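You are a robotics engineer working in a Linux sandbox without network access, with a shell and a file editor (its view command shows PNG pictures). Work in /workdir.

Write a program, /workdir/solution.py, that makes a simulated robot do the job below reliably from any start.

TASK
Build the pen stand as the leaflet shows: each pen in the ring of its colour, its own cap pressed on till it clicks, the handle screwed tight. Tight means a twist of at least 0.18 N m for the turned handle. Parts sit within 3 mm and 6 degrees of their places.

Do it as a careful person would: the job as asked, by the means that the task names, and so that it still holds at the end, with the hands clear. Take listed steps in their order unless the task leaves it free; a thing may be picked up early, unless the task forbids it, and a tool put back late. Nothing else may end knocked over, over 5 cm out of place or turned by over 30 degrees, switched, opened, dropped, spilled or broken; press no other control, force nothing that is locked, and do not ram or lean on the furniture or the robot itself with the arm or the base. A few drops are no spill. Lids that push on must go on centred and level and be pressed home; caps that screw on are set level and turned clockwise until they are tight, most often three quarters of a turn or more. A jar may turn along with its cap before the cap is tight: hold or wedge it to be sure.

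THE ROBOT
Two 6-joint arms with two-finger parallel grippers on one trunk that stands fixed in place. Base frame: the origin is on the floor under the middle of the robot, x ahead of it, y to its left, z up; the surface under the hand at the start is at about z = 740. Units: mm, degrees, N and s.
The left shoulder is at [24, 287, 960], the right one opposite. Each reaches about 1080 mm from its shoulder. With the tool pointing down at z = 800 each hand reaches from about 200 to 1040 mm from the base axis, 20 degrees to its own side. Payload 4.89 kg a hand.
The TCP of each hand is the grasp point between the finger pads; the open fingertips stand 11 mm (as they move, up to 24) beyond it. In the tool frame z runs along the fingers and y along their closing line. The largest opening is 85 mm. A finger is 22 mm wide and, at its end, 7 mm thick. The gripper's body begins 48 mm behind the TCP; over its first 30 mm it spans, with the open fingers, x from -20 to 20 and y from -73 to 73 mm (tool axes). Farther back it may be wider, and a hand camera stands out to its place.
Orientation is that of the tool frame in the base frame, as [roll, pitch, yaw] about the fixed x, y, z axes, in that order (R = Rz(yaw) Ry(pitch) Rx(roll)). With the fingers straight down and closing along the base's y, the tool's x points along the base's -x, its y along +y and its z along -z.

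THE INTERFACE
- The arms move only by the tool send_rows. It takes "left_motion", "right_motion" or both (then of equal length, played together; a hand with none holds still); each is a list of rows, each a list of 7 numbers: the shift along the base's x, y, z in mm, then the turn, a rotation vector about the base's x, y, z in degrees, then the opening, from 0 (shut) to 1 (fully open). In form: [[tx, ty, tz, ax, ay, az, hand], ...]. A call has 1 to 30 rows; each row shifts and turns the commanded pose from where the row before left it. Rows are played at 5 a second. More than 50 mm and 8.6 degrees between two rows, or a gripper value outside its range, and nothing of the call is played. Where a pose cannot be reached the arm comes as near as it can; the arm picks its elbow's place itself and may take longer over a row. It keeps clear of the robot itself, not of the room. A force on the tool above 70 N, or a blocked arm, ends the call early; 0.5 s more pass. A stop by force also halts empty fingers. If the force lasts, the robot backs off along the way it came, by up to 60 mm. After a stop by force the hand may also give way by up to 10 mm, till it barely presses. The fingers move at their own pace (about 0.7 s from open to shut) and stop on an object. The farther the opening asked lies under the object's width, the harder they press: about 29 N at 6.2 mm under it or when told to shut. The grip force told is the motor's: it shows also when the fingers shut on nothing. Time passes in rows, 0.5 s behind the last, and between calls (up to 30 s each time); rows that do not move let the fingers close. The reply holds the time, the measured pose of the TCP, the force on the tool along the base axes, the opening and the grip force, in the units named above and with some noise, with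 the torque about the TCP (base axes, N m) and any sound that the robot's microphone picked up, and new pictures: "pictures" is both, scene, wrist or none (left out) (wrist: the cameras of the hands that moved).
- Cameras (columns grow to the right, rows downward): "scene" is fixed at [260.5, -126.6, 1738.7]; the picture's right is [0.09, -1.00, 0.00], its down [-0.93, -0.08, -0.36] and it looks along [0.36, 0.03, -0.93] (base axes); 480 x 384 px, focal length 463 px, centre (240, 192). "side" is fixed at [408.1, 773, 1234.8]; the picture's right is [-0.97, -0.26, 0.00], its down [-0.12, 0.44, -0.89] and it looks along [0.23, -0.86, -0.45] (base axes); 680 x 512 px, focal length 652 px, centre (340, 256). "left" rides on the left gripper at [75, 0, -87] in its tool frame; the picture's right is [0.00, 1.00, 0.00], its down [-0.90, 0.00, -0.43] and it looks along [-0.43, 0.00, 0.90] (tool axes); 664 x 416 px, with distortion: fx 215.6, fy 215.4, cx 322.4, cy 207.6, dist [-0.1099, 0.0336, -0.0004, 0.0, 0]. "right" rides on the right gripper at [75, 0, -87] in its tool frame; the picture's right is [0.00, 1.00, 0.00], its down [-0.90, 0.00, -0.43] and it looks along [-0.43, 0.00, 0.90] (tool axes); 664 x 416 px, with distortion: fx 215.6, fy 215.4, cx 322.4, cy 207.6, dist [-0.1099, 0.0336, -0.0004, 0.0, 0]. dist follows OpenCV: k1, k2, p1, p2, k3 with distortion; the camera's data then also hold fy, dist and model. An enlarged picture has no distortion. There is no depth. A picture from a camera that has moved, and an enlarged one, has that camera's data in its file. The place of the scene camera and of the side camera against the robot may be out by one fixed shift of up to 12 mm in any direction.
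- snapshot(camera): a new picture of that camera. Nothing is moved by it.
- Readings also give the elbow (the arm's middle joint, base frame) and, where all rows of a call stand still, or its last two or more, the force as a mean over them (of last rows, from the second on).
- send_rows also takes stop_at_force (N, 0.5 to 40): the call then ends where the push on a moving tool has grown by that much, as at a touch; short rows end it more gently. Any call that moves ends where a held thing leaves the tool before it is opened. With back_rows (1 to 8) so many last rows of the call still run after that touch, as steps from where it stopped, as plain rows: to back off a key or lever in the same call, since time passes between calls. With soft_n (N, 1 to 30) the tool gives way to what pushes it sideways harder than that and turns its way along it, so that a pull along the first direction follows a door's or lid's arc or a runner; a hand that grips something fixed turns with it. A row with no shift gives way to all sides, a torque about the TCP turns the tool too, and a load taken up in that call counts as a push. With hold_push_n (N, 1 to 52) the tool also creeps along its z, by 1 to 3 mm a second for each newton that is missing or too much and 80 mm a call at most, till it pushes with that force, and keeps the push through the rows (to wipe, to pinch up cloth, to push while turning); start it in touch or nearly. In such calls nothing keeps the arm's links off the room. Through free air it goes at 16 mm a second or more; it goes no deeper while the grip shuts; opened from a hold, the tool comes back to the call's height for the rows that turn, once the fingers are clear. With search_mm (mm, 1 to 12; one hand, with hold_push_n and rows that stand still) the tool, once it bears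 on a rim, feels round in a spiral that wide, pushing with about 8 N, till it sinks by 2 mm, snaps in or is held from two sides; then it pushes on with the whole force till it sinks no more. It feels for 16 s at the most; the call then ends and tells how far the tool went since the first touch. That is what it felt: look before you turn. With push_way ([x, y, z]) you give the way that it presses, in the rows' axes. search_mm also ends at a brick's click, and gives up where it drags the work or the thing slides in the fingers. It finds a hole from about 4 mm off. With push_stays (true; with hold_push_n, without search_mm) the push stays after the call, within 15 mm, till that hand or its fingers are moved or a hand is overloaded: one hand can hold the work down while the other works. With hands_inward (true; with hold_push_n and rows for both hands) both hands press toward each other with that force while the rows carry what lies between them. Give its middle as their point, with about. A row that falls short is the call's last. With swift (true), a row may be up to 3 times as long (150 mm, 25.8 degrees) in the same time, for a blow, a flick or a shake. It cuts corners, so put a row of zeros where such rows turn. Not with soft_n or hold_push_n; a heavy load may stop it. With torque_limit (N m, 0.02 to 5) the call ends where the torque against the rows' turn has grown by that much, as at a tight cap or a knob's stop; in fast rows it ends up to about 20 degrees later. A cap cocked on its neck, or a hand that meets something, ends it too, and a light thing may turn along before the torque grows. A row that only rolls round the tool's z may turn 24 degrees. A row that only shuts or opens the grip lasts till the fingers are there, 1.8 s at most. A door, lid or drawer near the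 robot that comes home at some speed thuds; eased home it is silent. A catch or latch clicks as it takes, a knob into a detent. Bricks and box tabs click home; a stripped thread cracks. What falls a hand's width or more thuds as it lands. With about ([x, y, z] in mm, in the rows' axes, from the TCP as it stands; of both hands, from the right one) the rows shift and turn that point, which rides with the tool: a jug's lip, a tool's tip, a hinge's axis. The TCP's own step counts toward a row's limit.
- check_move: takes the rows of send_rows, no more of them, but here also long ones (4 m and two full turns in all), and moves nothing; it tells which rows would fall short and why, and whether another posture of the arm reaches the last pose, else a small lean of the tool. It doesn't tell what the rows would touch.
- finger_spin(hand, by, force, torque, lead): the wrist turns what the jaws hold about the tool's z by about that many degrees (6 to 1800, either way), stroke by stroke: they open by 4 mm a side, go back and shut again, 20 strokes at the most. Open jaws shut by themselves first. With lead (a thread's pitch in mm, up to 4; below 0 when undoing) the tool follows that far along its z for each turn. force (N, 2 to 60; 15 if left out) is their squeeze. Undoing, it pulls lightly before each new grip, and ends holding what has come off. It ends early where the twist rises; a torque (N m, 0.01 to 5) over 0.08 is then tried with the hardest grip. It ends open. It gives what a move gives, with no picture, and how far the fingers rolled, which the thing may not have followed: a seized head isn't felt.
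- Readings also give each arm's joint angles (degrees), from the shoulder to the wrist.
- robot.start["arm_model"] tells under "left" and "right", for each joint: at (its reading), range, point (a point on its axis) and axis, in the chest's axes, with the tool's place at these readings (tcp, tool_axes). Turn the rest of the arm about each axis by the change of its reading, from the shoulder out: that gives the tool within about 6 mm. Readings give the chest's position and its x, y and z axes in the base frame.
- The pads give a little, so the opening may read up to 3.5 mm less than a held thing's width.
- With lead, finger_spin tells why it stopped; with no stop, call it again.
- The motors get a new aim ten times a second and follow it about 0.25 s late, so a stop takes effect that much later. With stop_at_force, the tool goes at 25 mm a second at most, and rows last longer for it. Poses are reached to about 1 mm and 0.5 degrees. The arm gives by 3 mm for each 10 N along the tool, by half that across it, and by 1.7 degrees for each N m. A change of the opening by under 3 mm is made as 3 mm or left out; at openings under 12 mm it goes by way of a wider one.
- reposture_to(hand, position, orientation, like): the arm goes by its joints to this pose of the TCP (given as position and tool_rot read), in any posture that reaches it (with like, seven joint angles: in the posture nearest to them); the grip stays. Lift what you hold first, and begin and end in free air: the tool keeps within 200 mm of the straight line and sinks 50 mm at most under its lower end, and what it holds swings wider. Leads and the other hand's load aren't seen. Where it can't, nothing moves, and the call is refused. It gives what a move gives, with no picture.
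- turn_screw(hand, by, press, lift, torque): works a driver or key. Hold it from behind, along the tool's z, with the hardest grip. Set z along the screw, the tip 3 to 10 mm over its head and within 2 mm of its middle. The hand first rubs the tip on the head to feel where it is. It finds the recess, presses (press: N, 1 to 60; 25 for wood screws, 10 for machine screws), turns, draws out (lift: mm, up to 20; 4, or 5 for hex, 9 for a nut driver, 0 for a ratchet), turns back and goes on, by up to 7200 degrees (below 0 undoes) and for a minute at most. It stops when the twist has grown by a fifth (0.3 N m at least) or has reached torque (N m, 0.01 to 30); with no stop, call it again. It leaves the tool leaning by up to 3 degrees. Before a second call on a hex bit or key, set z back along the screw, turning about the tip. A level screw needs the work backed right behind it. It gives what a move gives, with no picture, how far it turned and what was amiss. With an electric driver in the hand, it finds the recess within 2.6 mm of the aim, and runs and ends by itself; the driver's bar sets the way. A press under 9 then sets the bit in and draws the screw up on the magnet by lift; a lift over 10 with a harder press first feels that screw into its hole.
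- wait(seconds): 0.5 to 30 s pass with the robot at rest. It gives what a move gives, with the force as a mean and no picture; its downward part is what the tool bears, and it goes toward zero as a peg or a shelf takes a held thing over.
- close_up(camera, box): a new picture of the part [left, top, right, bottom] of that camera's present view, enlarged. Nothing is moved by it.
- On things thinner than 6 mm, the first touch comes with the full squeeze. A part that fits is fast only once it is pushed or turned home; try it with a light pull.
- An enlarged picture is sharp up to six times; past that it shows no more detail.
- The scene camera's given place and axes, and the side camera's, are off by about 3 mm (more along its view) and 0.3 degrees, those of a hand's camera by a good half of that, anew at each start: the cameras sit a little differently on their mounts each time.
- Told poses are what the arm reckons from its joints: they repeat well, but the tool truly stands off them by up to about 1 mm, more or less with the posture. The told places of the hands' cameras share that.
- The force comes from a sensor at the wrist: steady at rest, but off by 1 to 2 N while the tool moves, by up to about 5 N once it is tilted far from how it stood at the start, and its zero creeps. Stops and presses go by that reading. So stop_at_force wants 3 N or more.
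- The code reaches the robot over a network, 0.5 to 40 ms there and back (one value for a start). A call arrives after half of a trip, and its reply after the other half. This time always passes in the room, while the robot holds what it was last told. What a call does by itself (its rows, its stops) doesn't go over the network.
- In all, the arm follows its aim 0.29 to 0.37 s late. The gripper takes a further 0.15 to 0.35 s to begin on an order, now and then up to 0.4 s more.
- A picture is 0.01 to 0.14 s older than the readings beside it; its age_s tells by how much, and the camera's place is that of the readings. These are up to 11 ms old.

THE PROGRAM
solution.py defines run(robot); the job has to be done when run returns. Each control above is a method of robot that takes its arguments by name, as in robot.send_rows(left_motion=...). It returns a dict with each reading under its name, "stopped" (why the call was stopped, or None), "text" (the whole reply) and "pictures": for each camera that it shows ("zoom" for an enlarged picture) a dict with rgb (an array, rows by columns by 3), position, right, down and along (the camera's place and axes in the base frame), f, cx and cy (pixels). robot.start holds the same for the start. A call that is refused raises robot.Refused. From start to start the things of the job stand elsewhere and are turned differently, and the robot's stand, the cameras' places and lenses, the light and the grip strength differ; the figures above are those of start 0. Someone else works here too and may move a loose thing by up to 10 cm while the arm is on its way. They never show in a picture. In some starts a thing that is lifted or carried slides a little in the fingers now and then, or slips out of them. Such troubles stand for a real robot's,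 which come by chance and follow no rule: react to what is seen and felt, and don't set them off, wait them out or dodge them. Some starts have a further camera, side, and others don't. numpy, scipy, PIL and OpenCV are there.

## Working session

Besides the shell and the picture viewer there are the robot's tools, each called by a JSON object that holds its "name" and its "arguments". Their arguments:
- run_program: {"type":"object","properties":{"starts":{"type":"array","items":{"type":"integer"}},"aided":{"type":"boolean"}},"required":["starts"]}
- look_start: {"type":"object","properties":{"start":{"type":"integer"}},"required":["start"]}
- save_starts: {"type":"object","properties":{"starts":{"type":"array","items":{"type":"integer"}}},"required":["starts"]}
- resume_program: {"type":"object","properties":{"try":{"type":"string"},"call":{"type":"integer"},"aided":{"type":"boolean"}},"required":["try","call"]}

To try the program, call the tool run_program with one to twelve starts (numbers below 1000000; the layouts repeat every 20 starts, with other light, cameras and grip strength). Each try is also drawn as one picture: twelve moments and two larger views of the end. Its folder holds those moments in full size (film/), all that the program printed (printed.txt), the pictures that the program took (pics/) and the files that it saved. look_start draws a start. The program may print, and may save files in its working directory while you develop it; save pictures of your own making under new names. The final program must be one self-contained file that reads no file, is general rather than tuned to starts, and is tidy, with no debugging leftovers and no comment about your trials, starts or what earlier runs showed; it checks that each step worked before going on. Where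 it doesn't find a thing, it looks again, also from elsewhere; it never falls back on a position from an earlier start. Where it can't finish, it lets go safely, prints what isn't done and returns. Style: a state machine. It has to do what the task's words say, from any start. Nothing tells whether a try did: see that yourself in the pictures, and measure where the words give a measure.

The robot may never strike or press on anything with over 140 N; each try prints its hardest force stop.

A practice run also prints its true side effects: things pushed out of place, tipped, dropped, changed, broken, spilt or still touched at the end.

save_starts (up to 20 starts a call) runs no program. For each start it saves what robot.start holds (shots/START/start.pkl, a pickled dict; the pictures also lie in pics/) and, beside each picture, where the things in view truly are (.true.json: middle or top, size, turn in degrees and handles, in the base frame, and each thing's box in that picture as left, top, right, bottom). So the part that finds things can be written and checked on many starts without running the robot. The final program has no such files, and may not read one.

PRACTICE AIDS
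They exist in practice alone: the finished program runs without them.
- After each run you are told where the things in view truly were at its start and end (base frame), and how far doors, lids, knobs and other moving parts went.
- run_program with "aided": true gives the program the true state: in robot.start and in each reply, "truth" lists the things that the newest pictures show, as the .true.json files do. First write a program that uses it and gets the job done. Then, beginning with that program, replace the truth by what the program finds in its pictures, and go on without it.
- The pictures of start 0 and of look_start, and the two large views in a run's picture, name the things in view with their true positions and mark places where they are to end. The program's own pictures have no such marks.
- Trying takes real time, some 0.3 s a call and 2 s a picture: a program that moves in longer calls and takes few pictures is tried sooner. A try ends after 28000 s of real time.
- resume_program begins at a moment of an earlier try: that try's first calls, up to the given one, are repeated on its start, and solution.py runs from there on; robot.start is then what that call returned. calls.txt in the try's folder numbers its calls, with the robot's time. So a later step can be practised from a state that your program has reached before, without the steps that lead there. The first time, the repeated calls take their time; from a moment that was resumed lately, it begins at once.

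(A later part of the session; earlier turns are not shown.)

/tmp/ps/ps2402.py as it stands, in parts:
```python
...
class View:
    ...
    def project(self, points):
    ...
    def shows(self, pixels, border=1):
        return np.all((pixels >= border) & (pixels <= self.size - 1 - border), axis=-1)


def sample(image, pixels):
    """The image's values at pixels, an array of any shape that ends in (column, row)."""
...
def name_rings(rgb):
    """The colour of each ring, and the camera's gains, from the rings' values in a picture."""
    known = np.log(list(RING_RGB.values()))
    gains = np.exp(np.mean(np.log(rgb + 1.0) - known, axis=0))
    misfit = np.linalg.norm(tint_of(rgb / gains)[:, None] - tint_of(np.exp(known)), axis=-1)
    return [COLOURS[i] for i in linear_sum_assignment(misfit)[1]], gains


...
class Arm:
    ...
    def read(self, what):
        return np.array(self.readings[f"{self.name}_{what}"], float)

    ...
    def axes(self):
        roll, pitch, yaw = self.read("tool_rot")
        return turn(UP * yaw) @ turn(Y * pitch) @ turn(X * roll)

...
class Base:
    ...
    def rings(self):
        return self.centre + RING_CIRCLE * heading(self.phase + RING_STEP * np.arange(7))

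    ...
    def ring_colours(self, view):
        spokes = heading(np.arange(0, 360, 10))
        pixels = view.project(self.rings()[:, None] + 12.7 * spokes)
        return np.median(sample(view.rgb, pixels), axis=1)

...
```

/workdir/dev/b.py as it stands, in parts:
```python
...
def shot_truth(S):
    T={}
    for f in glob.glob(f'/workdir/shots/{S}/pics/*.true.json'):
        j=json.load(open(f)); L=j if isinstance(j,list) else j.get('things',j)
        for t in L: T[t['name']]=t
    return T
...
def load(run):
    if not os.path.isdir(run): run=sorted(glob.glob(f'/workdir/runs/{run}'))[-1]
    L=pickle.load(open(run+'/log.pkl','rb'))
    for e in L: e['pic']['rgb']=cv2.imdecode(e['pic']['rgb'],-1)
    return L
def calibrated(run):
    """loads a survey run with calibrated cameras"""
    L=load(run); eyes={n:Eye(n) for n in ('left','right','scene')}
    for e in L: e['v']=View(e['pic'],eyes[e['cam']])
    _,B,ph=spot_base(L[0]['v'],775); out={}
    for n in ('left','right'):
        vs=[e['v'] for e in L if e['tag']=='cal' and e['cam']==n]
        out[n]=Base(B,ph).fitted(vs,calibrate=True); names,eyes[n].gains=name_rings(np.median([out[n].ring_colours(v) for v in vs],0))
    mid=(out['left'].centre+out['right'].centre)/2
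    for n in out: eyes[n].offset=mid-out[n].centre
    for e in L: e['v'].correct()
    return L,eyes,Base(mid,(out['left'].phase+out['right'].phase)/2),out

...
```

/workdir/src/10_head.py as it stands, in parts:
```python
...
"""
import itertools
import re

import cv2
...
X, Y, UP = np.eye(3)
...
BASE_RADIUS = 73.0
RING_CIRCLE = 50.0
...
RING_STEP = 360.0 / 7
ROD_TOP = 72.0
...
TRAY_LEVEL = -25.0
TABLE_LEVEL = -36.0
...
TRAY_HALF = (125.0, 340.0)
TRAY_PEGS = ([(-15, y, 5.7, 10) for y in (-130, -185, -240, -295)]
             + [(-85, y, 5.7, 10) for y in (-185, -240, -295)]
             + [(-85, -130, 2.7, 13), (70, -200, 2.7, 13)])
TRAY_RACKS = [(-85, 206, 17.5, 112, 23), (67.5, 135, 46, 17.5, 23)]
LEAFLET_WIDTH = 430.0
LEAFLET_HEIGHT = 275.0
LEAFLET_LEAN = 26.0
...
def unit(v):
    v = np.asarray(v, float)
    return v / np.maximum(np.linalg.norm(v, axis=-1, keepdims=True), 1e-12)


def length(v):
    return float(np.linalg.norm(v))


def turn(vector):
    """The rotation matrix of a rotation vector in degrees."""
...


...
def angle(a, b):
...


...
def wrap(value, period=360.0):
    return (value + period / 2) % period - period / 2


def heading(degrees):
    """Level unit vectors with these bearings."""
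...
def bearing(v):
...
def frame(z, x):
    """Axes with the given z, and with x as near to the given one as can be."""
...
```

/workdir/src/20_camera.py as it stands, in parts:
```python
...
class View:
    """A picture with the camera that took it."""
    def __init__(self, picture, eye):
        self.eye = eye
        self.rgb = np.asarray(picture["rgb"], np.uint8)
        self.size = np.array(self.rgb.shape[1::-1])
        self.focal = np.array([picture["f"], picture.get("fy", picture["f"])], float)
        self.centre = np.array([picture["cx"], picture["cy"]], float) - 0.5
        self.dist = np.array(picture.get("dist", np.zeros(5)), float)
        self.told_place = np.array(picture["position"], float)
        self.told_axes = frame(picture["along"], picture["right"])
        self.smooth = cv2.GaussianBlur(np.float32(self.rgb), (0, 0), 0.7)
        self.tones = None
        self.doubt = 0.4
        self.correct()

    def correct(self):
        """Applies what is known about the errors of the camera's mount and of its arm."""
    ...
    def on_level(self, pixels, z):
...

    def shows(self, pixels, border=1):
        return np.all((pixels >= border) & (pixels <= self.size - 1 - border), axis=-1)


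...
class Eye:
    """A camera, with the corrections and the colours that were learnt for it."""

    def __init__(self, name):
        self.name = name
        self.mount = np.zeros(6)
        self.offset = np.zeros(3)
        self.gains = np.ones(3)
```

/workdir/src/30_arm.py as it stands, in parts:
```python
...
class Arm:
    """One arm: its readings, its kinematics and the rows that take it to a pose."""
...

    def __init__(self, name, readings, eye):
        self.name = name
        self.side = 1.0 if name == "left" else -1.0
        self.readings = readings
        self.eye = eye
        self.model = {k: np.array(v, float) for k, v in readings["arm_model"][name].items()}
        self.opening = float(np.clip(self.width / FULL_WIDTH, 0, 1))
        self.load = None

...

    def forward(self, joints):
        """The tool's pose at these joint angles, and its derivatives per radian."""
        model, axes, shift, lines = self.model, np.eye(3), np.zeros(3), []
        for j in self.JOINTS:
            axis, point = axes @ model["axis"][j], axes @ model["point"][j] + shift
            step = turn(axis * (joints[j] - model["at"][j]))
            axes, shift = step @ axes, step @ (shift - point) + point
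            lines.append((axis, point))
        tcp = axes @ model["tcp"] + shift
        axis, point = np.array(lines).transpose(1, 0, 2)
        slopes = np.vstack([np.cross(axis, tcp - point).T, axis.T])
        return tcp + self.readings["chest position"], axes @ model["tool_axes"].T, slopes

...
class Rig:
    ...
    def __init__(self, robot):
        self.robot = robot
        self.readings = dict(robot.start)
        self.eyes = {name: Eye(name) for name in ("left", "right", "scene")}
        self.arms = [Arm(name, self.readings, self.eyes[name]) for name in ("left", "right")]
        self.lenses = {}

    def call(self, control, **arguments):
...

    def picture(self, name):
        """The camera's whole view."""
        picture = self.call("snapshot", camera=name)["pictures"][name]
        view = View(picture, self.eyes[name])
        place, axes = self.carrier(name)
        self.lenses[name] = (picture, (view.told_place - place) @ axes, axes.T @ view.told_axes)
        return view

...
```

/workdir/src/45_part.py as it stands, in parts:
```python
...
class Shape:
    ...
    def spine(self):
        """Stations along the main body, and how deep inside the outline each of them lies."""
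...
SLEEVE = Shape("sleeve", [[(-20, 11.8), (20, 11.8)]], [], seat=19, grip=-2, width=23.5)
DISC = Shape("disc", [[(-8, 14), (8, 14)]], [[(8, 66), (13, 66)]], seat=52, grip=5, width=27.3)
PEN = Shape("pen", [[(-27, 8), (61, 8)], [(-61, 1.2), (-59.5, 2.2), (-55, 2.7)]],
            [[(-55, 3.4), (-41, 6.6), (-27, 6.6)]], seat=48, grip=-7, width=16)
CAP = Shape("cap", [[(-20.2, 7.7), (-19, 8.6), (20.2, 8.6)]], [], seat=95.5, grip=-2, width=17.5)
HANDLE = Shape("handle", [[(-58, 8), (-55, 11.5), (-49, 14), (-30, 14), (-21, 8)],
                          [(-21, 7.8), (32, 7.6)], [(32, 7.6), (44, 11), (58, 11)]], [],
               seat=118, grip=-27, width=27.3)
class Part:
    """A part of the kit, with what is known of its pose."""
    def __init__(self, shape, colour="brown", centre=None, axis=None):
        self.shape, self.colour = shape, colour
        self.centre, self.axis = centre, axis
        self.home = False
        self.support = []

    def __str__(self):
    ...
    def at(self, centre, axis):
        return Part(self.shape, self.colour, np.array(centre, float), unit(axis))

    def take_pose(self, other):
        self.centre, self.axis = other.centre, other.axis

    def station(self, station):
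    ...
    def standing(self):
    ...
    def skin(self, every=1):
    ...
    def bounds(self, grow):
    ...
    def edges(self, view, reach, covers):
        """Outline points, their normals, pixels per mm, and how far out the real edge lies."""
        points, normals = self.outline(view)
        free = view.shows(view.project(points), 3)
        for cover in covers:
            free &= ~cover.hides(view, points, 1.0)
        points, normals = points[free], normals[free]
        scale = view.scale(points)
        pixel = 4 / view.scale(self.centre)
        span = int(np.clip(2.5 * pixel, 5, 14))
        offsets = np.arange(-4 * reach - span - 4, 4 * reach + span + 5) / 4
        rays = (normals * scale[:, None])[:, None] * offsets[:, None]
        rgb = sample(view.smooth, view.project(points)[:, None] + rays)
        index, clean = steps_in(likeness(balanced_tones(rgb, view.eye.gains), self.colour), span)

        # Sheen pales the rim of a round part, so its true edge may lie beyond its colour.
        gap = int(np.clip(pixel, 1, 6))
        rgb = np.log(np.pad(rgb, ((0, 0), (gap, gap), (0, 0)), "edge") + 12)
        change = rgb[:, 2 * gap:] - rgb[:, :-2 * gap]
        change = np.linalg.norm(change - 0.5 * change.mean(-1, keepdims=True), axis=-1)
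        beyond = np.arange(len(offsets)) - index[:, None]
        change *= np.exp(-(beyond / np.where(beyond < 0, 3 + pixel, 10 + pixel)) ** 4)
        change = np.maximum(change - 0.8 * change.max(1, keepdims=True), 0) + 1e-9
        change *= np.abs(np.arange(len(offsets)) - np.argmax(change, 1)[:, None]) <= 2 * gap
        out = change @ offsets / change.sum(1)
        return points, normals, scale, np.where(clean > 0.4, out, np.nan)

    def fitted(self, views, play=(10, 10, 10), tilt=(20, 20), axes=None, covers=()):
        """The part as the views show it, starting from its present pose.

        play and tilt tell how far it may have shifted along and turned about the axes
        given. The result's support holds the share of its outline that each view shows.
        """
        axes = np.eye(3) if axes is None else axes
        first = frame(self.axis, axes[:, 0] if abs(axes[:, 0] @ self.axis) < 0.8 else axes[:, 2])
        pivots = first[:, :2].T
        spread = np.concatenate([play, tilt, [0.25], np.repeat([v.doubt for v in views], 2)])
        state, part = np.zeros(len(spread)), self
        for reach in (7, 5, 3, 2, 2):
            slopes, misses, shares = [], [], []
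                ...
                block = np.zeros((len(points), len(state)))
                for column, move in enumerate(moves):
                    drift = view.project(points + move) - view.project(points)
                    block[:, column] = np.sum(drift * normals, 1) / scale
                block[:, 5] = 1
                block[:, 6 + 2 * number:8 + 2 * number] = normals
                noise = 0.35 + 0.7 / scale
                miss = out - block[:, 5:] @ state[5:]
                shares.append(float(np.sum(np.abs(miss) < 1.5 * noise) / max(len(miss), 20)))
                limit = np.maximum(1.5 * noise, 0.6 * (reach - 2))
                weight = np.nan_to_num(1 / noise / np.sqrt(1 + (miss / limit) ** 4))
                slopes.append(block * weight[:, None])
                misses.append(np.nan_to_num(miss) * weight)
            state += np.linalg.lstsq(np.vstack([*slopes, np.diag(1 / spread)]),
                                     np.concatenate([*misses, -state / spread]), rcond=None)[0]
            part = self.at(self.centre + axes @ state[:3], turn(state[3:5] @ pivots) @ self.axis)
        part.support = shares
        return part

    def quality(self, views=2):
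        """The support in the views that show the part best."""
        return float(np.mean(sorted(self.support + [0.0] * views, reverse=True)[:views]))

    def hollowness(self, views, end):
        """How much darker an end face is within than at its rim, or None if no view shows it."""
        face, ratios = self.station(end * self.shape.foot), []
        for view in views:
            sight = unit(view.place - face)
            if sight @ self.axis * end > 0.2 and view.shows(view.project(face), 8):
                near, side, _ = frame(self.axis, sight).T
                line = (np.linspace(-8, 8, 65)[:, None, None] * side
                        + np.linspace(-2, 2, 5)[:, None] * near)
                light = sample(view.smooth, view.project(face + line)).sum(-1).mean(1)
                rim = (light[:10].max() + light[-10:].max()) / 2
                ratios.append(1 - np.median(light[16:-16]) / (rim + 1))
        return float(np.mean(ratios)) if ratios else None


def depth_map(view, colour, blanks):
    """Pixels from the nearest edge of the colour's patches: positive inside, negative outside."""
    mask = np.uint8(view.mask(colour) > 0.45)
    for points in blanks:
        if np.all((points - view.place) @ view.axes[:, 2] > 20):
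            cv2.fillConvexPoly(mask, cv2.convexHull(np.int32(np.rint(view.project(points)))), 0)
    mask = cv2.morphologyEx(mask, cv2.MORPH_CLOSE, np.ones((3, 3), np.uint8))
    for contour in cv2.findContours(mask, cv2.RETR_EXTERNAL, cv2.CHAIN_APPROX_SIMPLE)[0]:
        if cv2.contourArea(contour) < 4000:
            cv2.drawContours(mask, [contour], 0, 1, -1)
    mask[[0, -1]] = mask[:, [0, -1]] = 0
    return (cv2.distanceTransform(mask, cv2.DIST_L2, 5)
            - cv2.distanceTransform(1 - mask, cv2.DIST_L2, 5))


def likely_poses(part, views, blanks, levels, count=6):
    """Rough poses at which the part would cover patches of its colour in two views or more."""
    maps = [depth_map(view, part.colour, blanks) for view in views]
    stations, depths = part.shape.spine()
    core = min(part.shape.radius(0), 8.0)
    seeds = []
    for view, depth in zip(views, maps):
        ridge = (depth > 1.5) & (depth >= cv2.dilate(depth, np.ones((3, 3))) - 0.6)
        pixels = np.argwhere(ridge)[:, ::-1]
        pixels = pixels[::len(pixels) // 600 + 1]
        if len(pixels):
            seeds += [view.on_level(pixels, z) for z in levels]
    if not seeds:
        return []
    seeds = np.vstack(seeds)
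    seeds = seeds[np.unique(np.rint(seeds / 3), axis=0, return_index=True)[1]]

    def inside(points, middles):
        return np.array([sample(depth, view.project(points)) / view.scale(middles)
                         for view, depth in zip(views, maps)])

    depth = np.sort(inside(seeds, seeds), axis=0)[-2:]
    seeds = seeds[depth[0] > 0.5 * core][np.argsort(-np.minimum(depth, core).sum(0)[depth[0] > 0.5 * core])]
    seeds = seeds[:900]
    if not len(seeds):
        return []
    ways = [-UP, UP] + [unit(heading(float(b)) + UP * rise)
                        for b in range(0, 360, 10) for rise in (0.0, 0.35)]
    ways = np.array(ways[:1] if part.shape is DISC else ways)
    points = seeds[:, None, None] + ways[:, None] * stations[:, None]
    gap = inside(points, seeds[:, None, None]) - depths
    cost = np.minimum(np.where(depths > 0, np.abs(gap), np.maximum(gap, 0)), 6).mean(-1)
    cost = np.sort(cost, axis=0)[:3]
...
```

View /workdir/v/a.png

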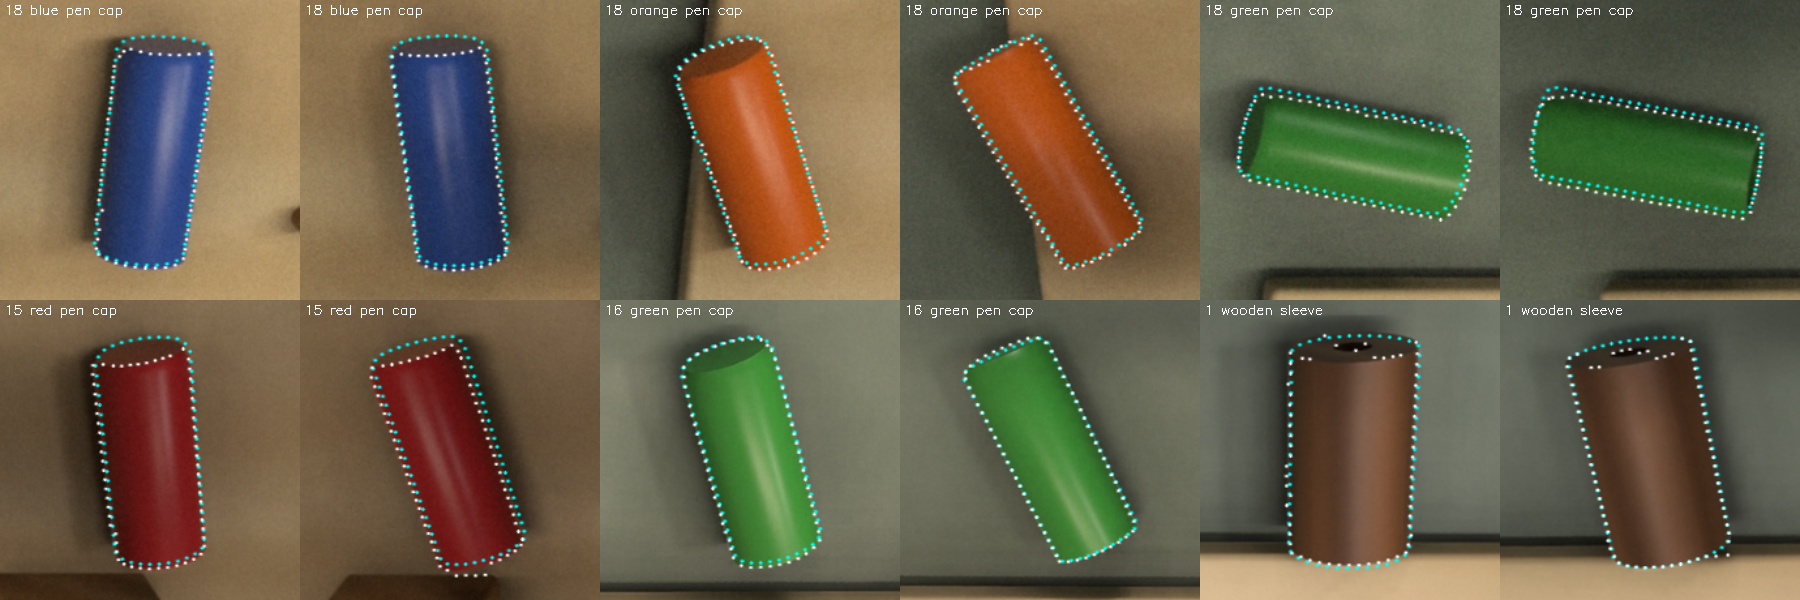

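```bash
cd /workdir; python - <<'E'
s=open('src/45_part.py').read()
s=s.replace('''        free = view.shows(view.project(points), 3)
''','''        free = view.shows(view.project(points), 3)
        stations = (points - self.centre) @ self.axis
        for end, station in ((-1, self.shape.painted[0][0, 0]), (1, self.shape.foot)):
            # An end face that is seen at a low angle mirrors the table.
            if 0 < unit(view.place - self.station(station)) @ self.axis * end < 0.5:
                free &= np.abs(stations - station) > 1.5
        if self.shape is PEN and self.standing() and not self.held:
            free &= stations < self.shape.foot - 30
''')
s=s.replace('''        self.home = False
        self.support = []
''','''        self.mark = None  # for the disc: the direction of one of its holes
        self.held = False
        self.support = []
''')
s=s.replace('''        return Part(self.shape, self.colour, np.array(centre, float), unit(axis))

    def take_pose(self, other):
        self.centre, self.axis = other.centre, other.axis
''','''        other = copy.copy(self)
        other.centre, other.axis = np.array(centre, float), unit(axis)
        return other

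    def moved(self, shift, rotation):
        """The part after a rotation about the origin and then a shift."""
        other = self.at(rotation @ self.centre + shift, rotation @ self.axis)
        other.mark = None if self.mark is None else rotation @ self.mark
        return other

    def take_pose(self, other):
        self.centre, self.axis, self.mark = other.centre, other.axis, other.mark
''')
a=s.index('    def hollowness'); b=s.index('def depth_map')
s=s[:a]+'''    def hollowness(self, views, end):
        """How much darker an end face is within than at its rim, or None if no view shows it."""
        ratios = []
        for view in views:
            if unit(view.place - self.station(end * self.shape.foot)) @ self.axis * end < 0.25:
                continue
            part = self.fitted([view], (0.5, 0.5, 0.5), (1, 1), settle=False)
            face = part.station(end * self.shape.foot)
            near, side, _ = frame(part.axis, view.place - face).T

            def light(radius, bearings):
                spots = face + radius * heading(bearings)[:, :2] @ np.array([side, near])
                return float(np.median(sample(view.smooth, view.project(spots)).sum(-1)))

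            if part.quality(1) > 0.5:
                rim = min(light(7.5, b + np.arange(-20, 21, 5)) for b in (0, 180))
                ratios.append(1 - light(4.0, np.arange(0, 360, 15)) / (rim + 1))
        return float(np.mean(ratios)) if ratios else None

    def hole_mark(self, views):
        """The direction of one of the disc's holes, and how clearly they stand out."""
        first, second, _ = frame(-self.axis, X).T
        phases = np.arange(100) * RING_STEP / 100
        plane = np.array([first, second])
        holes = heading(phases[:, None] + RING_STEP * np.arange(7))[..., :2] @ plane * RING_CIRCLE
        spokes = heading(np.arange(0, 360, 15))[:, :2] @ plane
        score = np.zeros(len(phases))
        for view in views:
            middles = self.station(10.5) + holes[:, :, None]
            within, around = (np.log(sample(view.smooth, view.project(middles + r * spokes)) + 12)
                              for r in (7.0, 10.5))
            contrast = np.linalg.norm(np.median(around - within, axis=2), axis=-1)
            seen = view.shows(view.project(middles))[..., 0]
            score += np.sum(np.minimum(contrast, 0.12) * seen, axis=1)
        score -= np.median(score)
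        offsets = wrap(phases - phases[np.argmax(score)], RING_STEP)
        weights = np.maximum(score - 0.5 * score.max(), 0) * (np.abs(offsets) < 8) + 1e-9
        phase = phases[np.argmax(score)] + np.average(offsets, weights=weights)
        rival = max(score[np.abs(offsets) > 10].max(), 0.02)
        return heading(phase)[:2] @ plane, float(score.max() / rival)


'''+s[b:]
s=s.replace(", settle=False","")
s=s.replace('''    seeds = seeds[depth[0] > 0.5 * core][np.argsort(-np.minimum(depth, core).sum(0)[depth[0] > 0.5 * core])]
    seeds = seeds[:900]
''','''    order = np.argsort(-np.minimum(depth, core).sum(0))
    seeds = seeds[order[depth[0, order] > 0.5 * core][:900]]
''')
open('src/45_part.py','w').write(s)
s=open('src/10_head.py').read()
s=s.replace("import itertools\nimport re\n","import copy\nimport functools\nimport itertools\n")
open('src/10_head.py','w').write(s)
E
cat > src/50_scene.py <<'E'


# ------------------------------------------------------------------ the work place

def placed(points, pose):
    """Points of a thing that stands at pose = (x, y, z, yaw). The pose may be an array of them."""
    pose = np.asarray(pose, float)[..., None, :]
    ahead = heading(pose[..., 3])
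    points = np.asarray(points, float)
    return (pose[..., :3] + points[:, :1] * ahead + points[:, 1:2] * np.cross(UP, ahead)
            + points[:, 2:] * UP)


def corners(half_x, half_y, z=0.0):
    return np.array([(-half_x, -half_y, z), (half_x, -half_y, z),
                     (half_x, half_y, z), (-half_x, half_y, z)], float)


def fit_sides(views, images, sides, guess, spans):
    """Finds the pose at which images are brighter inside a thing's sides than outside.

    Each side is (start, end, outward) in the thing's own axes. Gives the pose and the
    contrast of each side.
    """
    pose, spans = np.array(guess, float), np.array(spans, float)
    for step in (14.0, 7.0, 3.5, 1.7, 0.8):
        steps = np.array([step, step, 1.0, step / 5])
        counts = np.ceil(spans / steps)
        ranges = [np.arange(-n, n + 1) * s for n, s in zip(counts, steps)]
        poses = pose + np.array(list(itertools.product(*ranges)))
        contrasts = []
        for start, end, outward in sides:
            line, inset = np.linspace(start, end, 14)[1:-1], max(step, 1.5) * np.array(outward)
            inner, outer = placed(line - inset, poses), placed(line + inset, poses)
            total, count = 0.0, 4.0
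            for view, image in zip(views, images):
                change = sample(image, view.project(inner)) - sample(image, view.project(outer))
                seen = np.isfinite(change) & view.shows(view.project(outer))
                total, count = total + np.where(seen, change, 0).sum(1), count + seen.sum(1)
            contrasts.append(total / count)
        best = np.argmax(np.sum(np.sqrt(np.maximum(contrasts, 0)), axis=0))
        pose, spans = poses[best], steps * [1.4, 1.4, 0, 1.4]
    return pose, np.array(contrasts)[:, best]


def unless_black(view, image):
    """The image with the robot's black fingers left out."""
    black = np.uint8(view.smooth.max(-1) < 50 * view.eye.gains.mean())
    return np.float32(np.where(cv2.dilate(black, np.ones((5, 5))), np.nan, image))


class Relief:
    """The height of the highest thing over each cell of a grid."""

    def __init__(self, points, border, step, level):
        points = np.reshape(points, (-1, 3))[:, :2]
        self.low, self.step = points.min(0) - border, step
        size = np.ceil((points.max(0) + border - self.low) / step).astype(int) + 1
        self.heights = np.full(size, level, np.float32)
        self.grown = {}

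    def cells(self, points):
        return np.rint((points[..., :2] - self.low) / self.step).astype(int)

    def add_block(self, outline):
        mask = np.zeros(self.heights.shape, np.uint8)
        cv2.fillConvexPoly(mask, np.int32(self.cells(outline)[:, ::-1]), 1)
        np.maximum(self.heights, outline[0, 2], out=self.heights, where=mask > 0)

    def add_post(self, top, radius):
        self.add_block(top + radius * heading(np.arange(0, 360, 10)))

    def add_points(self, points):
        cells = self.cells(points)
        within = np.all((cells >= 0) & (cells < self.heights.shape), axis=1)
        np.maximum.at(self.heights, tuple(cells[within].T), np.float32(points[within, 2]))

    def add_leaflet(self, pose):
        x, y = np.indices(self.heights.shape) * self.step + (self.low - pose[:2])[:, None, None]
        ahead = heading(pose[3])
        behind, aside = x * ahead[0] + y * ahead[1] + 3, y * ahead[0] - x * ahead[1]
        rise = np.clip(behind / np.tan(np.radians(LEAFLET_LEAN)), 0, LEAFLET_HEIGHT)
        rise *= np.abs(aside) < LEAFLET_WIDTH / 2 + 4
        self.heights = np.maximum(self.heights, np.float32(pose[2] + rise))

    def gaps(self, points, margin=0.0):
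        """How far points are above everything within the margin around them."""
        if margin not in self.grown:
            reach = margin / self.step
            disc = np.hypot(*np.mgrid[-int(reach):int(reach) + 1, -int(reach):int(reach) + 1])
            self.grown[margin] = cv2.dilate(self.heights, np.uint8(disc <= reach + 0.3))
        cells = np.clip(self.cells(points), 0, np.array(self.heights.shape) - 1)
        return points[..., 2] - self.grown[margin][cells[..., 0], cells[..., 1]]

    def clearance(self, points, floor=1.4):
        """How much room there is sideways for points that keep just above the ground."""
        room = 0.0
        for margin in (1.0, 2.0, 3.5, 5.5, 9.0):
            if self.gaps(points, margin).min() < floor:
                break
            room = margin
        return room


class Scene:
    """What is known of the table: the base, the tray, the leaflet and the parts."""

    def __init__(self, base):
        self.base = base
        self.ring_names = []
        self.tray = None
        self.leaflet = None
        self.steps = [[Part(SLEEVE)], [Part(DISC)], [Part(PEN, c) for c in COLOURS],
                      [Part(CAP, c) for c in COLOURS], [Part(HANDLE)]]
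        self.parts = [part for step in self.steps for part in step]
        self.done = []

    def level(self, level):
        return self.base.centre[2] + level

    def home(self, part):
        """The part as it sits in the finished stand."""
        spot = self.base.centre
        if part.colour != "brown":
            spot = self.base.rings()[self.ring_names.index(part.colour)]
        return part.at(spot + UP * part.shape.seat, -UP)

    def others(self, *parts):
        """The parts that are known to stand or lie somewhere, but for these."""
        return [p for p in self.parts if p.centre is not None and not p.held and p not in parts]

    def loose(self):
        return [p for p in self.parts if p not in self.done]

    def move_base(self, base):
        """Takes a new pose for the base and for what is built on it."""
        rotation = turn(UP * (base.phase - self.base.phase))
        for part in self.done:
            part.take_pose(part.moved(base.centre - rotation @ self.base.centre, rotation))
        self.base = base

    def racks(self):
        return [placed(corners(depth, width, height) + [x, y, 0], self.tray)
                for x, y, depth, width, height in TRAY_RACKS]

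    def relief(self, points, border, step, parts):
        """The relief around some points, with the fixed things and the given parts."""
        relief = Relief(points, border, step, self.level(TABLE_LEVEL))
        if self.tray is not None:
            for outline in [placed(corners(*TRAY_HALF), self.tray), *self.racks()]:
                relief.add_block(outline)
            for x, y, radius, height in TRAY_PEGS:
                relief.add_post(placed([(x, y, height)], self.tray)[0], radius)
        if self.leaflet is not None:
            relief.add_leaflet(self.leaflet)
        relief.add_post(self.base.centre, BASE_RADIUS + 1)
        relief.add_post(self.base.centre + UP * ROD_TOP, 3.5)
        for part in parts:
            relief.add_points(part.skin())
        return relief

    def find_tray(self, views):
        box = corners(*TRAY_HALF)
        sides = list(zip(box, np.roll(box, -1, 0), (-Y, X, Y, -X)))
        images = [unless_black(view, view.mask("wood")) for view in views]
        guess = [*self.base.centre[:2], self.level(TRAY_LEVEL), 0]
        pose, contrasts = fit_sides(views, images, sides, guess, (140, 110, 0, 14))
        self.tray = pose if np.sum(contrasts > 0.15) >= 3 else None

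    def find_leaflet(self, views):
        foot, rise = Y * LEAFLET_WIDTH / 2, np.array([32.0, 0, 60.0])
        sides = [(-foot, foot, -X), (foot, foot + rise, Y), (-foot, -foot + rise, -Y)]
        images = [unless_black(view, np.log(view.smooth[..., 2] + 10)) for view in views]
        guess = [*self.base.centre[:2] + [250, 0], self.level(TABLE_LEVEL), 0]
        pose, contrasts = fit_sides(views, images, sides, guess, (130, 230, 0, 14))
        self.leaflet = pose if contrasts[0] > 0.05 else None

    def lookalikes(self, part):
        """Outlines of known things that may show the same colour as a part."""
        things = [p.bounds(2.0) for p in self.others(part) if p.colour == part.colour]
        if self.leaflet is not None:
            for y in np.linspace(-0.4, 0.4, 5) * LEAFLET_WIDTH:
                for low, high in ((0, 90), (90, 180), (180, LEAFLET_HEIGHT)):
                    strip = [(0.54 * z, y + dy, z) for z in (low, high) for dy in (-44, 44)]
                    things.append(placed(strip, self.leaflet))
        spokes = heading(np.arange(0, 360, 20))
        if part.colour != "brown":
            return things + [self.home(part).centre - UP * part.shape.seat + 19 * spokes]
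        things += [ring + 13 * spokes for ring in self.base.rings()]
        if self.tray is not None:
            things += [np.vstack([rack, rack * [1, 1, 0] + UP * self.tray[2]])
                       for rack in self.racks()]
        return things

    def rests(self, part):
        """Whether a part at this pose would have something under it."""
        others = [p for p in self.others() if str(p) != str(part)]
        gaps = self.relief(part.centre, 90, 2.0, others).gaps(part.skin(5), 4.0)
        return gaps.min() < 8 and part.skin(5)[:, 2].min() > self.level(TABLE_LEVEL) - 8

    def seek(self, part, views):
        """The part as found anywhere in the views, or None."""
        levels = self.level(TABLE_LEVEL) + np.arange(8, 96, 5)
        covers = [p for p in self.others(part) if p.shape is PEN or p.colour == part.colour]
        best, needed = None, 0.4 if part.shape is PEN else 0.55
        for guess in likely_poses(part, views, self.lookalikes(part), levels):
            showing = [view for view in views if view.shows(view.project(guess.centre))]
            found = guess.fitted(showing, tilt=(10, 10), covers=covers)
            if found.quality() > needed and self.rests(found):
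                best, needed = found, found.quality() + 0.01
        return best
E
cat > dev/t.py <<'E'
from b import *
import time
for S in (1,3,14,15,16,18):
    L,eyes,base,out=calibrated(f'015_start{S}'); T=shot_truth(S); sc=Scene(base)
    sc.ring_names=name_rings(base.ring_colours(L[8]['v']))[0]
    t=time.time(); vs=[e['v'] for e in L if e['tag'] in('park','start') and e['cam']!='scene']; sc.find_tray(vs); sc.find_leaflet(vs)
    print(S,'tray',sc.tray-[*base.centre,0],'leaflet',sc.leaflet-[*base.centre,0],'%.1f'%(time.time()-t))
    vs=[e['v'] for e in L if e['tag'] in('park','survey') and e['cam']!='scene']; o=[]; t=time.time()
    tp={str(p):p for p in map(true_part,T.values())}
    for p in sorted(sc.parts,key=lambda p:[PEN,CAP,HANDLE,DISC,SLEEVE].index(p.shape)):
        f=sc.seek(p,vs)
        if f is None: o.append(f'{p} NONE'); continue
        p.take_pose(f); q=tp.get(str(p))
        if q is None: o.append(f'{p} {f.centre-base.centre} {f.axis} q{f.quality():.2f}'); continue
        a=angle(f.axis,q.axis); a=min(a,180-a) if p.shape in(CAP,SLEEVE) else a
        if length(f.centre-q.centre)>3 or a>6 or f.quality()<.6: o.append(f'{p} {f.centre-q.centre} {a:.0f} q{f.quality():.2f}')
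        if p.shape is DISC:
            cv=[e['v'] for e in L if 'disc' in e['tag']]; f=p.fitted(cv); m,c=f.hole_mark(cv); o.append('phase err %.1f c %.1f'%(wrap(bearing(m)-T['clear guide disc']['yaw']-270,RING_STEP),c))
    print('   ',' | '.join(o),'%.1f'%(time.time()-t))
E
python dev/t.py
```

```text
1 tray [ 27.2  -1.7 -25.    0. ] leaflet [229.     7.1  -36.     1.22] 1.2
    red pen [ 161.67 -537.87  -55.13] 95 q0.77 | orange pen [-136.66 -250.74  -42.97] 114 q0.76 | yellow pen [ 105.01 -479.24  -52.86] 91 q0.69 | green pen NONE | blue pen [ 151.8  -184.7   -40.92] 119 q0.75 | purple pen [  60.34 -390.83  -53.  ] 92 q0.71 | pink pen [  99.15 -535.36  -59.86] 103 q0.68 | red cap [-145.94  481.85   21.4 ] 84 q0.65 | orange cap NONE | yellow cap NONE | blue cap NONE | purple cap [-85.94 363.43  51.64] 24 q0.79 | pink cap [-58.03 286.05   8.83] 74 q0.77 | handle [ 131.81 -262.42  -17.92] [ 0.8   0.6  -0.06] q0.85 | phase err -0.6 c 56.2 49.3
3 tray [ 28.8  -1.7 -25.    0. ] leaflet [332.2    0.8  -36.     9.08] 1.1
    red pen [ -37.4  -392.39  -54.62] 113 q0.89 | orange pen [ -97.73 -503.4   -53.9 ] 93 q0.72 | yellow pen [ 216.46 -562.14  -50.48] 110 q0.97 | green pen NONE | blue pen [ 237.82 -483.84  -64.91] 95 q0.95 | purple pen [ 163.19 -295.25  -46.49] 112 q0.83 | pink pen NONE | red cap [362.13  67.86   7.28] 65 q0.92 | orange cap NONE | yellow cap NONE | blue cap NONE | purple cap NONE | handle [109.65  63.93 -13.6 ] [-0.34 -0.94 -0.03] q0.89 | phase err 0.5 c 45.4 45.4
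14 tray [ 28.   -0.8 -25.    0. ] leaflet [221.2  126.   -36.    -3.34] 1.1
    red pen [ 84.   -59.21 -50.76] 92 q0.48 | yellow pen [ 163.37 -280.33  -41.06] 119 q0.80 | green pen NONE | blue pen NONE | purple pen [ 284.91 -376.07  -64.49] 95 q0.81 | pink pen NONE | red cap [-64.85  49.46  33.9 ] 86 q0.67 | orange cap [ 1.11 -0.49  3.16] 4 q0.84 | yellow cap NONE | green cap NONE | purple cap [-271.3   335.48   55.51] 80 q0.59 | handle [ 150.14 -300.56  -15.87] [ 0.76 -0.63 -0.15] q0.82 | phase err 0.1 c 70.5 | sleeve NONE 24.7
15 tray [ 29.    -1.8  -25.    -0.16] leaflet [215.  -16.7 -36.   -1.2] 1.2
    red pen [ 73.42 -14.99 -51.7 ] 91 q0.45 | orange pen [-139.39 -460.15  -50.69] 91 q0.52 | yellow pen [ 148.87 -425.67  -43.99] 116 q0.88 | green pen NONE | blue pen [ 132.65 -460.49  -58.47] 99 q0.87 | purple pen [ 145.95 -471.92  -54.43] 110 q0.75 | pink pen NONE | red cap NONE | orange cap NONE | yellow cap [ 1.5  -8.16 -3.08] 39 q1.00 | green cap NONE | blue cap NONE | purple cap [-137.87  443.06   44.72] 89 q0.68 | handle [  55.41 -289.17  -12.82] [-0.84  0.54  0.  ] q0.81 | phase err -0.3 c 21.0 | sleeve [ 2.11 -2.31 -0.37] 12 q0.99 20.5
16 tray [ 29.8   -1.7  -25.     0.16] leaflet [228.1  -20.2  -36.    -2.08] 1.0
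    red pen [  78.33 -440.73  -61.35] 103 q0.91 | orange pen [-191.71 -317.76  -52.9 ] 91 q0.54 | yellow pen [ 143.17 -395.28  -42.07] 118 q0.79 | green pen NONE | blue pen [ -37.83 -422.17  -45.34] 117 q0.90 | purple pen [ 123.59 -422.86  -46.26] 114 q0.86 | pink pen [-115.7  -305.89  -63.65] 92 q0.56 | red cap NONE | orange cap NONE | blue cap [ 0.59  0.43 -3.61] 32 q1.00 | purple cap NONE | pink cap [179.59  51.67  22.4 ] 61 q0.76 | handle [  56.23 -177.51  -13.42] [-0.42  0.91 -0.01] q0.97 | phase err -0.2 c 22.3 | sleeve [ 4.8  -8.82 -5.13] 43 q0.91 48.2
18 tray [ 28.9   -1.7  -25.    -0.02] leaflet [214.2 -79.6 -36.    2.6] 1.5
    red pen [ 39.28   4.25 -51.59] 91 q0.55 | orange pen [ -26.35 -457.24  -48.01] 115 q0.91 | yellow pen [ 229.86 -564.7   -57.08] 110 q0.88 | green pen NONE | blue pen [ 139.13 -428.54  -42.1 ] 115 q0.79 | purple pen [  64.63 -391.07  -19.28] 27 q0.52 | pink pen [ -44.67 -109.64  -51.18] 116 q0.66 | red cap NONE | orange cap [ 0.93 -0.17  1.91] 8 q1.00 | yellow cap NONE | blue cap [-10.66  -1.9   17.01] 86 q1.00 | purple cap NONE | pink cap [122.89 -93.15  19.83] 70 q0.76 | handle [  -1.75 -245.68  -17.76] [ 0.87 -0.5  -0.05] q0.95 | phase err -0.3 c 14.3 48.5
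```

```bash
cd /workdir; cat > src/28_hand.py <<'E'


# ------------------------------------------------------------------ the gripper

def tip_reach(width):
    """How far the fingertips stand beyond the TCP at an opening."""
    return float(np.sqrt(57.5 ** 2 - (width / 2 - 5.7) ** 2) - 33)


def block(*ranges, step):
    lines = [np.linspace(low, high, int(np.ceil((high - low) / step)) + 1) for low, high in ranges]
    return np.array(list(itertools.product(*lines)), float)


@functools.lru_cache(maxsize=None)
def hand_pieces(width):
    """Points in the tool's axes: both pads, both linkages and the palm, then all the rest."""
    tip, inner = tip_reach(width), width / 2
    pad = block((-11, 11), (inner, inner + 7.5), (tip - 36, tip), step=3.8)
    link = []
    for z in np.arange(tip - 36, -92, -6):
        outer = np.interp(-z, [36 - tip, 49 - tip, 66, 88], [inner + 8.5, inner + 32, 70, 73])
        half = 14.5 if z > tip - 41 else 19.5
        link.append(block((-half, half), (min(inner, 70 + z), outer), (z, z), step=7))
    link = np.vstack(link)
    palm = block((-20, 20), (-30, 30), (-90, -50), step=14)
    rims = [radius * heading(np.arange(0, 360, 12)) + UP * z for radius, z in
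            ((25, -92), (38, -96), (38, -120), (45, -150), (60, -180), (60, -230), (60, -280))]
    camera = block((-54, 100), (-16, 16), (-122, -88), step=11)
    return pad, pad * [1, -1, 1], link, link * [1, -1, 1], palm, np.vstack([*rims, camera])


def hand_points(width):
    return np.vstack(hand_pieces(int(round(width))))
E
python - <<'E'
s=open('src/20_camera.py').read()
s=s.replace('''        self.doubt = 0.4
''','''        self.doubt = 0.4  # by how many mm all of the picture may be off
        self.open = np.ones(self.rgb.shape[:2], np.uint8)
''')
s=s.replace('''    def shows(self, pixels, border=1):
        return np.all((pixels >= border) & (pixels <= self.size - 1 - border), axis=-1)
''','''    def fill(self, image, points, value):
        """Paints the outline of a convex thing into an image of this view."""
        points = points[(points - self.place) @ self.axes[:, 2] > 15]
        if len(points) > 2:
            cv2.fillConvexPoly(image, cv2.convexHull(np.int32(np.rint(self.project(points)))), value)

    def leave_out_hand(self, place, axes, width):
        for piece in hand_pieces(int(round(width)))[:5]:
            self.fill(self.open, place + piece @ axes.T, 0)
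        self.open[:2] = self.open[-2:] = self.open[:, :2] = self.open[:, -2:] = 0

    def shows(self, pixels):
        """Which pixels are in the picture and not behind the camera's own hand."""
        inside = np.all((pixels >= 0) & (pixels <= self.size - 1), axis=-1)
        return inside & (sample(self.open, pixels) > 0)
''')
open('src/20_camera.py','w').write(s)
s=open('src/30_arm.py').read()
a=s.index('    def picture(self, name):')
s=s[:a]+'''    def picture(self, arm):
        """The whole view of a hand's camera."""
        arm.lens = self.call("snapshot", camera=arm.name)["pictures"][arm.name]
        place, axes = arm.read("position"), arm.axes
        told = frame(arm.lens["along"], arm.lens["right"])
        arm.seat = (arm.lens["position"] - place) @ axes, axes.T @ told
        return arm.view(arm.lens)

    def close_up(self, arm, points):
        """An enlarged picture from a hand's camera that holds these points."""
        if arm.lens is None:
            self.picture(arm)
        right, _, along = (arm.axes @ arm.seat[1]).T
        place = arm.read("position") + arm.axes @ arm.seat[0]
        lens = View(dict(arm.lens, position=place, right=right, along=along), arm.eye)
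        pixels = np.clip(lens.project(points), 0, lens.size)
        low, high = pixels.min(0), pixels.max(0)
        share = np.max((high - low) / lens.size)
        if share > 0.75:
            return self.picture(arm)
        half = lens.size * max(share, 1 / 5) / 2
        middle = np.clip((low + high) / 2, half, lens.size - half)
        box = [int(round(v)) for v in (*(middle - half), *(middle + half))]
        return arm.view(self.call("close_up", camera=arm.name, box=box)["pictures"]["zoom"])
'''
s=s.replace('''        self.eyes = {name: Eye(name) for name in ("left", "right", "scene")}
        self.arms = [Arm(name, self.readings, self.eyes[name]) for name in ("left", "right")]
        self.lenses = {}
''','''        self.arms = [Arm(name, self.readings) for name in ("left", "right")]

    def other(self, arm):
        return self.arms[1 - self.arms.index(arm)]
''')
s=s.replace("def __init__(self, name, readings, eye):","def __init__(self, name, readings):").replace("        self.eye = eye\n","        self.eye = Eye()\n        self.lens = None  # the camera's last whole picture\n        self.seat = None  # the camera's told pose in the tool's axes\n")
s=s.replace('''    def forward(self''','''    def view(self, picture):
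        view = View(picture, self.eye)
        view.leave_out_hand(self.place, self.axes, self.width)
        return view

    def forward(self''')
open('src/30_arm.py','w').write(s)
s=open('src/20_camera.py').read()
s=s.replace('''    def __init__(self, name):
        self.name = name
''','''    def __init__(self):
''')
open('src/20_camera.py','w').write(s)

s=open('src/45_part.py').read()
s=s.replace("view.shows(view.project(points), 3)","view.shows(view.project(points))")
s=s.replace("                shares.append(float(np.sum(np.abs(miss) < 1.5 * noise) / max(len(miss), 20)))\n","                shares.append((np.sum(np.abs(miss) < 1.5 * noise), len(miss)))\n")
s=s.replace("The result's support holds the share of its outline that each view shows.","The result's support tells for each view how many outline points met an\n        edge, and of how many.")
s=s.replace("        part.support = shares\n","        part.support = np.array(shares)\n")
a=s.index('    def quality'); b=s.index('    def hollowness')
s=s[:a]+'''    def quality(self):
        """The share of the outline that the views bear out."""
        met, sought = self.support.sum(0)
        return met / max(sought, 20 * len(self.support) ** 0.5)

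'''+s[b:]
s=s.replace("part.quality(1)","part.quality()").replace("self.support = []","self.support = np.zeros((1, 2))")
a=s.index('def depth_map')
s=s[:a]+'''def depth_map(view, colour, blanks):
    """Pixels from the nearest edge of the colour's patches: positive inside, negative outside.

    Where the view is blocked or blanked out, the map holds NaN.
    """
    known = view.open.copy()
    for points in blanks:
        view.fill(known, points, 0)
    mask = np.uint8(view.mask(colour) > 0.45) * known
    mask = cv2.morphologyEx(mask, cv2.MORPH_CLOSE, np.ones((3, 3), np.uint8))
    for contour in cv2.findContours(mask, cv2.RETR_EXTERNAL, cv2.CHAIN_APPROX_SIMPLE)[0]:
        if cv2.contourArea(contour) < 4000:
            cv2.drawContours(mask, [contour], 0, 1, -1)
    depth = cv2.distanceTransform(mask, cv2.DIST_L2, 5) - cv2.distanceTransform(1 - mask, cv2.DIST_L2, 5)
    return np.float32(np.where(known > 0, np.clip(depth, -200, 200), np.nan))


def likely_poses(part, views, blanks, levels, count=4):
    """Rough poses at which the part would cover patches of its colour in most views."""
    maps = [depth_map(view, part.colour, blanks) for view in views]
    seeds = [np.zeros((0, 3))]
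    for view, depth in zip(views, maps):
        depth = np.nan_to_num(depth)
        pixels = np.argwhere((depth > 1.5) & (depth >= cv2.dilate(depth, np.ones((3, 3))) - 0.6))
        if len(pixels):
            pixels = pixels[::len(pixels) // 300 + 1, ::-1]
            seeds += list(view.on_level(pixels, levels[:, None, None]))
    seeds = np.vstack(seeds)
    seeds = seeds[np.unique(np.rint(seeds / 3) @ [1e6, 1e3, 1], return_index=True)[1]]

    def misfit(points, middles, depths):
        total, weight = 3.0 * 0.8, 0.8
        for view, depth in zip(views, maps):
            scale = view.scale(middles)
            gap = sample(depth, view.project(points)) / scale - depths
            gap = np.where(depths > 0, np.maximum(-gap, 0.5 * gap), np.maximum(gap, 0))
            share = np.minimum(scale, 1.0) * np.isfinite(gap)
            total, weight = total + share * np.minimum(np.nan_to_num(gap), 8), weight + share
        return total / weight

    cost = misfit(seeds, seeds, np.float64(part.shape.radius(0)))
    chosen = []
    while len(chosen) < 120 and len(cost) and cost.min() < 6:
        best = np.argmin(cost)
        near = np.flatnonzero(np.linalg.norm(seeds - seeds[best], axis=1) < 25)
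        chosen += [i for i in near[np.argsort(cost[near])[:30]] if cost[i] < 6]
        cost[near] = np.inf
    if not chosen:
        return []
    seeds = seeds[chosen]
    ways = [-UP, UP] + [unit(heading(float(b)) + UP * rise)
                        for b in range(0, 360, 10) for rise in (0.0, 0.35)]
    ways = np.array(ways[:1] if part.shape is DISC else ways)
    stations, depths = part.shape.spine()
    points = seeds[:, None, None] + ways[:, None] * stations[:, None]
    cost = misfit(points, seeds[:, None, None], depths).mean(-1)
    poses = []
    while len(poses) < count and cost.min() < 5:
        seed, way = np.unravel_index(np.argmin(cost), cost.shape)
        poses.append(part.at(seeds[seed], ways[way]))
        near = np.linalg.norm(seeds - seeds[seed], axis=1) < 14
        cost[np.ix_(near, ways @ ways[way] > 0.75)] = np.inf
    return poses
'''
s=s.replace("            seen = view.shows(view.project(middles))[..., 0]","            seen = view.shows(view.project(middles[:, :, 0]))")
open('src/45_part.py','w').write(s)

s=open('src/50_scene.py').read()
a=s.index('def unless_black'); b=s.index('class Relief')
s=s[:a]+s[b:]
s=s.replace('''                change = sample(image, view.project(inner)) - sample(image, view.project(outer))
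                seen = np.isfinite(change) & view.shows(view.project(outer))
''','''                within, beyond = view.project(inner), view.project(outer)
                change = sample(image, within) - sample(image, beyond)
                seen = view.shows(within) & view.shows(beyond)
                if thick:
                    seen &= np.sum((view.place - outer) * unit(outer - inner), -1) < 25
''').replace("def fit_sides(views, images, sides, guess, spans):","def fit_sides(views, images, sides, guess, spans, thick=False):")
s=s.replace('''    Each side is (start, end, outward) in the thing's own axes. Gives the pose and the
    contrast of each side.''','''    Each side is (start, end, outward) in the thing's own axes; that of a thick thing counts
    only where its face is not seen. Gives the pose and the contrast of each side.''')
s=s.replace('[unless_black(view, view.mask("wood")) for view in views]','[view.mask("wood") for view in views]').replace("(140, 110, 0, 14))","(140, 110, 0, 14), thick=True)")
s=s.replace('[unless_black(view, np.log(view.smooth[..., 2] + 10)) for view in views]','[np.log(view.smooth[..., 2] + 10) for view in views]')
s=s.replace("0.4 if part.shape is PEN else 0.55","0.25 if part.shape is PEN else 0.4")
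s=s.replace('''            found = guess.fitted(showing, tilt=(10, 10), covers=covers)
            if found.quality()''','''            if len(showing) < 2:
                continue
            found = guess.fitted(showing, tilt=(10, 10), covers=covers)
            if found.quality()''')
open('src/50_scene.py','w').write(s)
s=open('dev/b.py').read()
s=s.replace("eyes={n:Eye(n) for","eyes={n:Eye() for")
s=s.replace("    for e in L: e['v'].correct()\n","""    for e in L:
        e['v'].correct(); c=e['cam']; st=e['state']
        if c!='scene':
            r,p,y=st[c+'_tool_rot']; e['v'].leave_out_hand(np.array(st[c+'_position'])+eyes[c].offset,turn(UP*y)@turn(Y*p)@turn(X*r),st[c+'_grip_width'])
""")
open('dev/b.py','w').write(s)
E
sed -i "s/sc.find_tray(vs); sc.find_leaflet(vs)/sc.find_leaflet(vs); sc.find_tray([e['v'] for e in L if e['tag'] in('park','survey') and e['cam']!='scene'])/; s/f.quality()<.6/f.quality()<(.4 if p.shape is PEN else .6)/" dev/t.py; python dev/t.py
```

```text
1 tray [ 28.9   -0.8  -25.     0.16] leaflet [230.8    9.7  -36.     1.74] 1.7
    red pen [ 154.87 -501.81  -50.85] 109 q0.61 | orange pen [-108.47 -297.87  -51.18] 89 q0.47 | yellow pen [ 105.1  -479.41  -52.88] 91 q0.58 | green pen NONE | blue pen [ 147.52 -178.55  -46.58] 109 q0.40 | purple pen [  59.93 -390.15  -52.44] 91 q0.45 | pink pen [ 125.87 -492.92  -51.45] 91 q0.36 | red cap NONE | orange cap NONE | yellow cap NONE | blue cap NONE | purple cap NONE | pink cap NONE | handle NONE | disc NONE | sleeve [222.02 -85.81  11.13] 41 q0.66 24.7Traceback (most recent call last):
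  File "/workdir/dev/t.py", line 7, in <module>
    print(S,'tray',sc.tray-[*base.centre,0],'leaflet',sc.leaflet-[*base.centre,0],'%.1f'%(time.time()-t))
                                                      ~~~~~~~~~~^~~~~~~~~~~~~~~~~
TypeError: unsupported operand type(s) for -: 'NoneType' and 'list'
```

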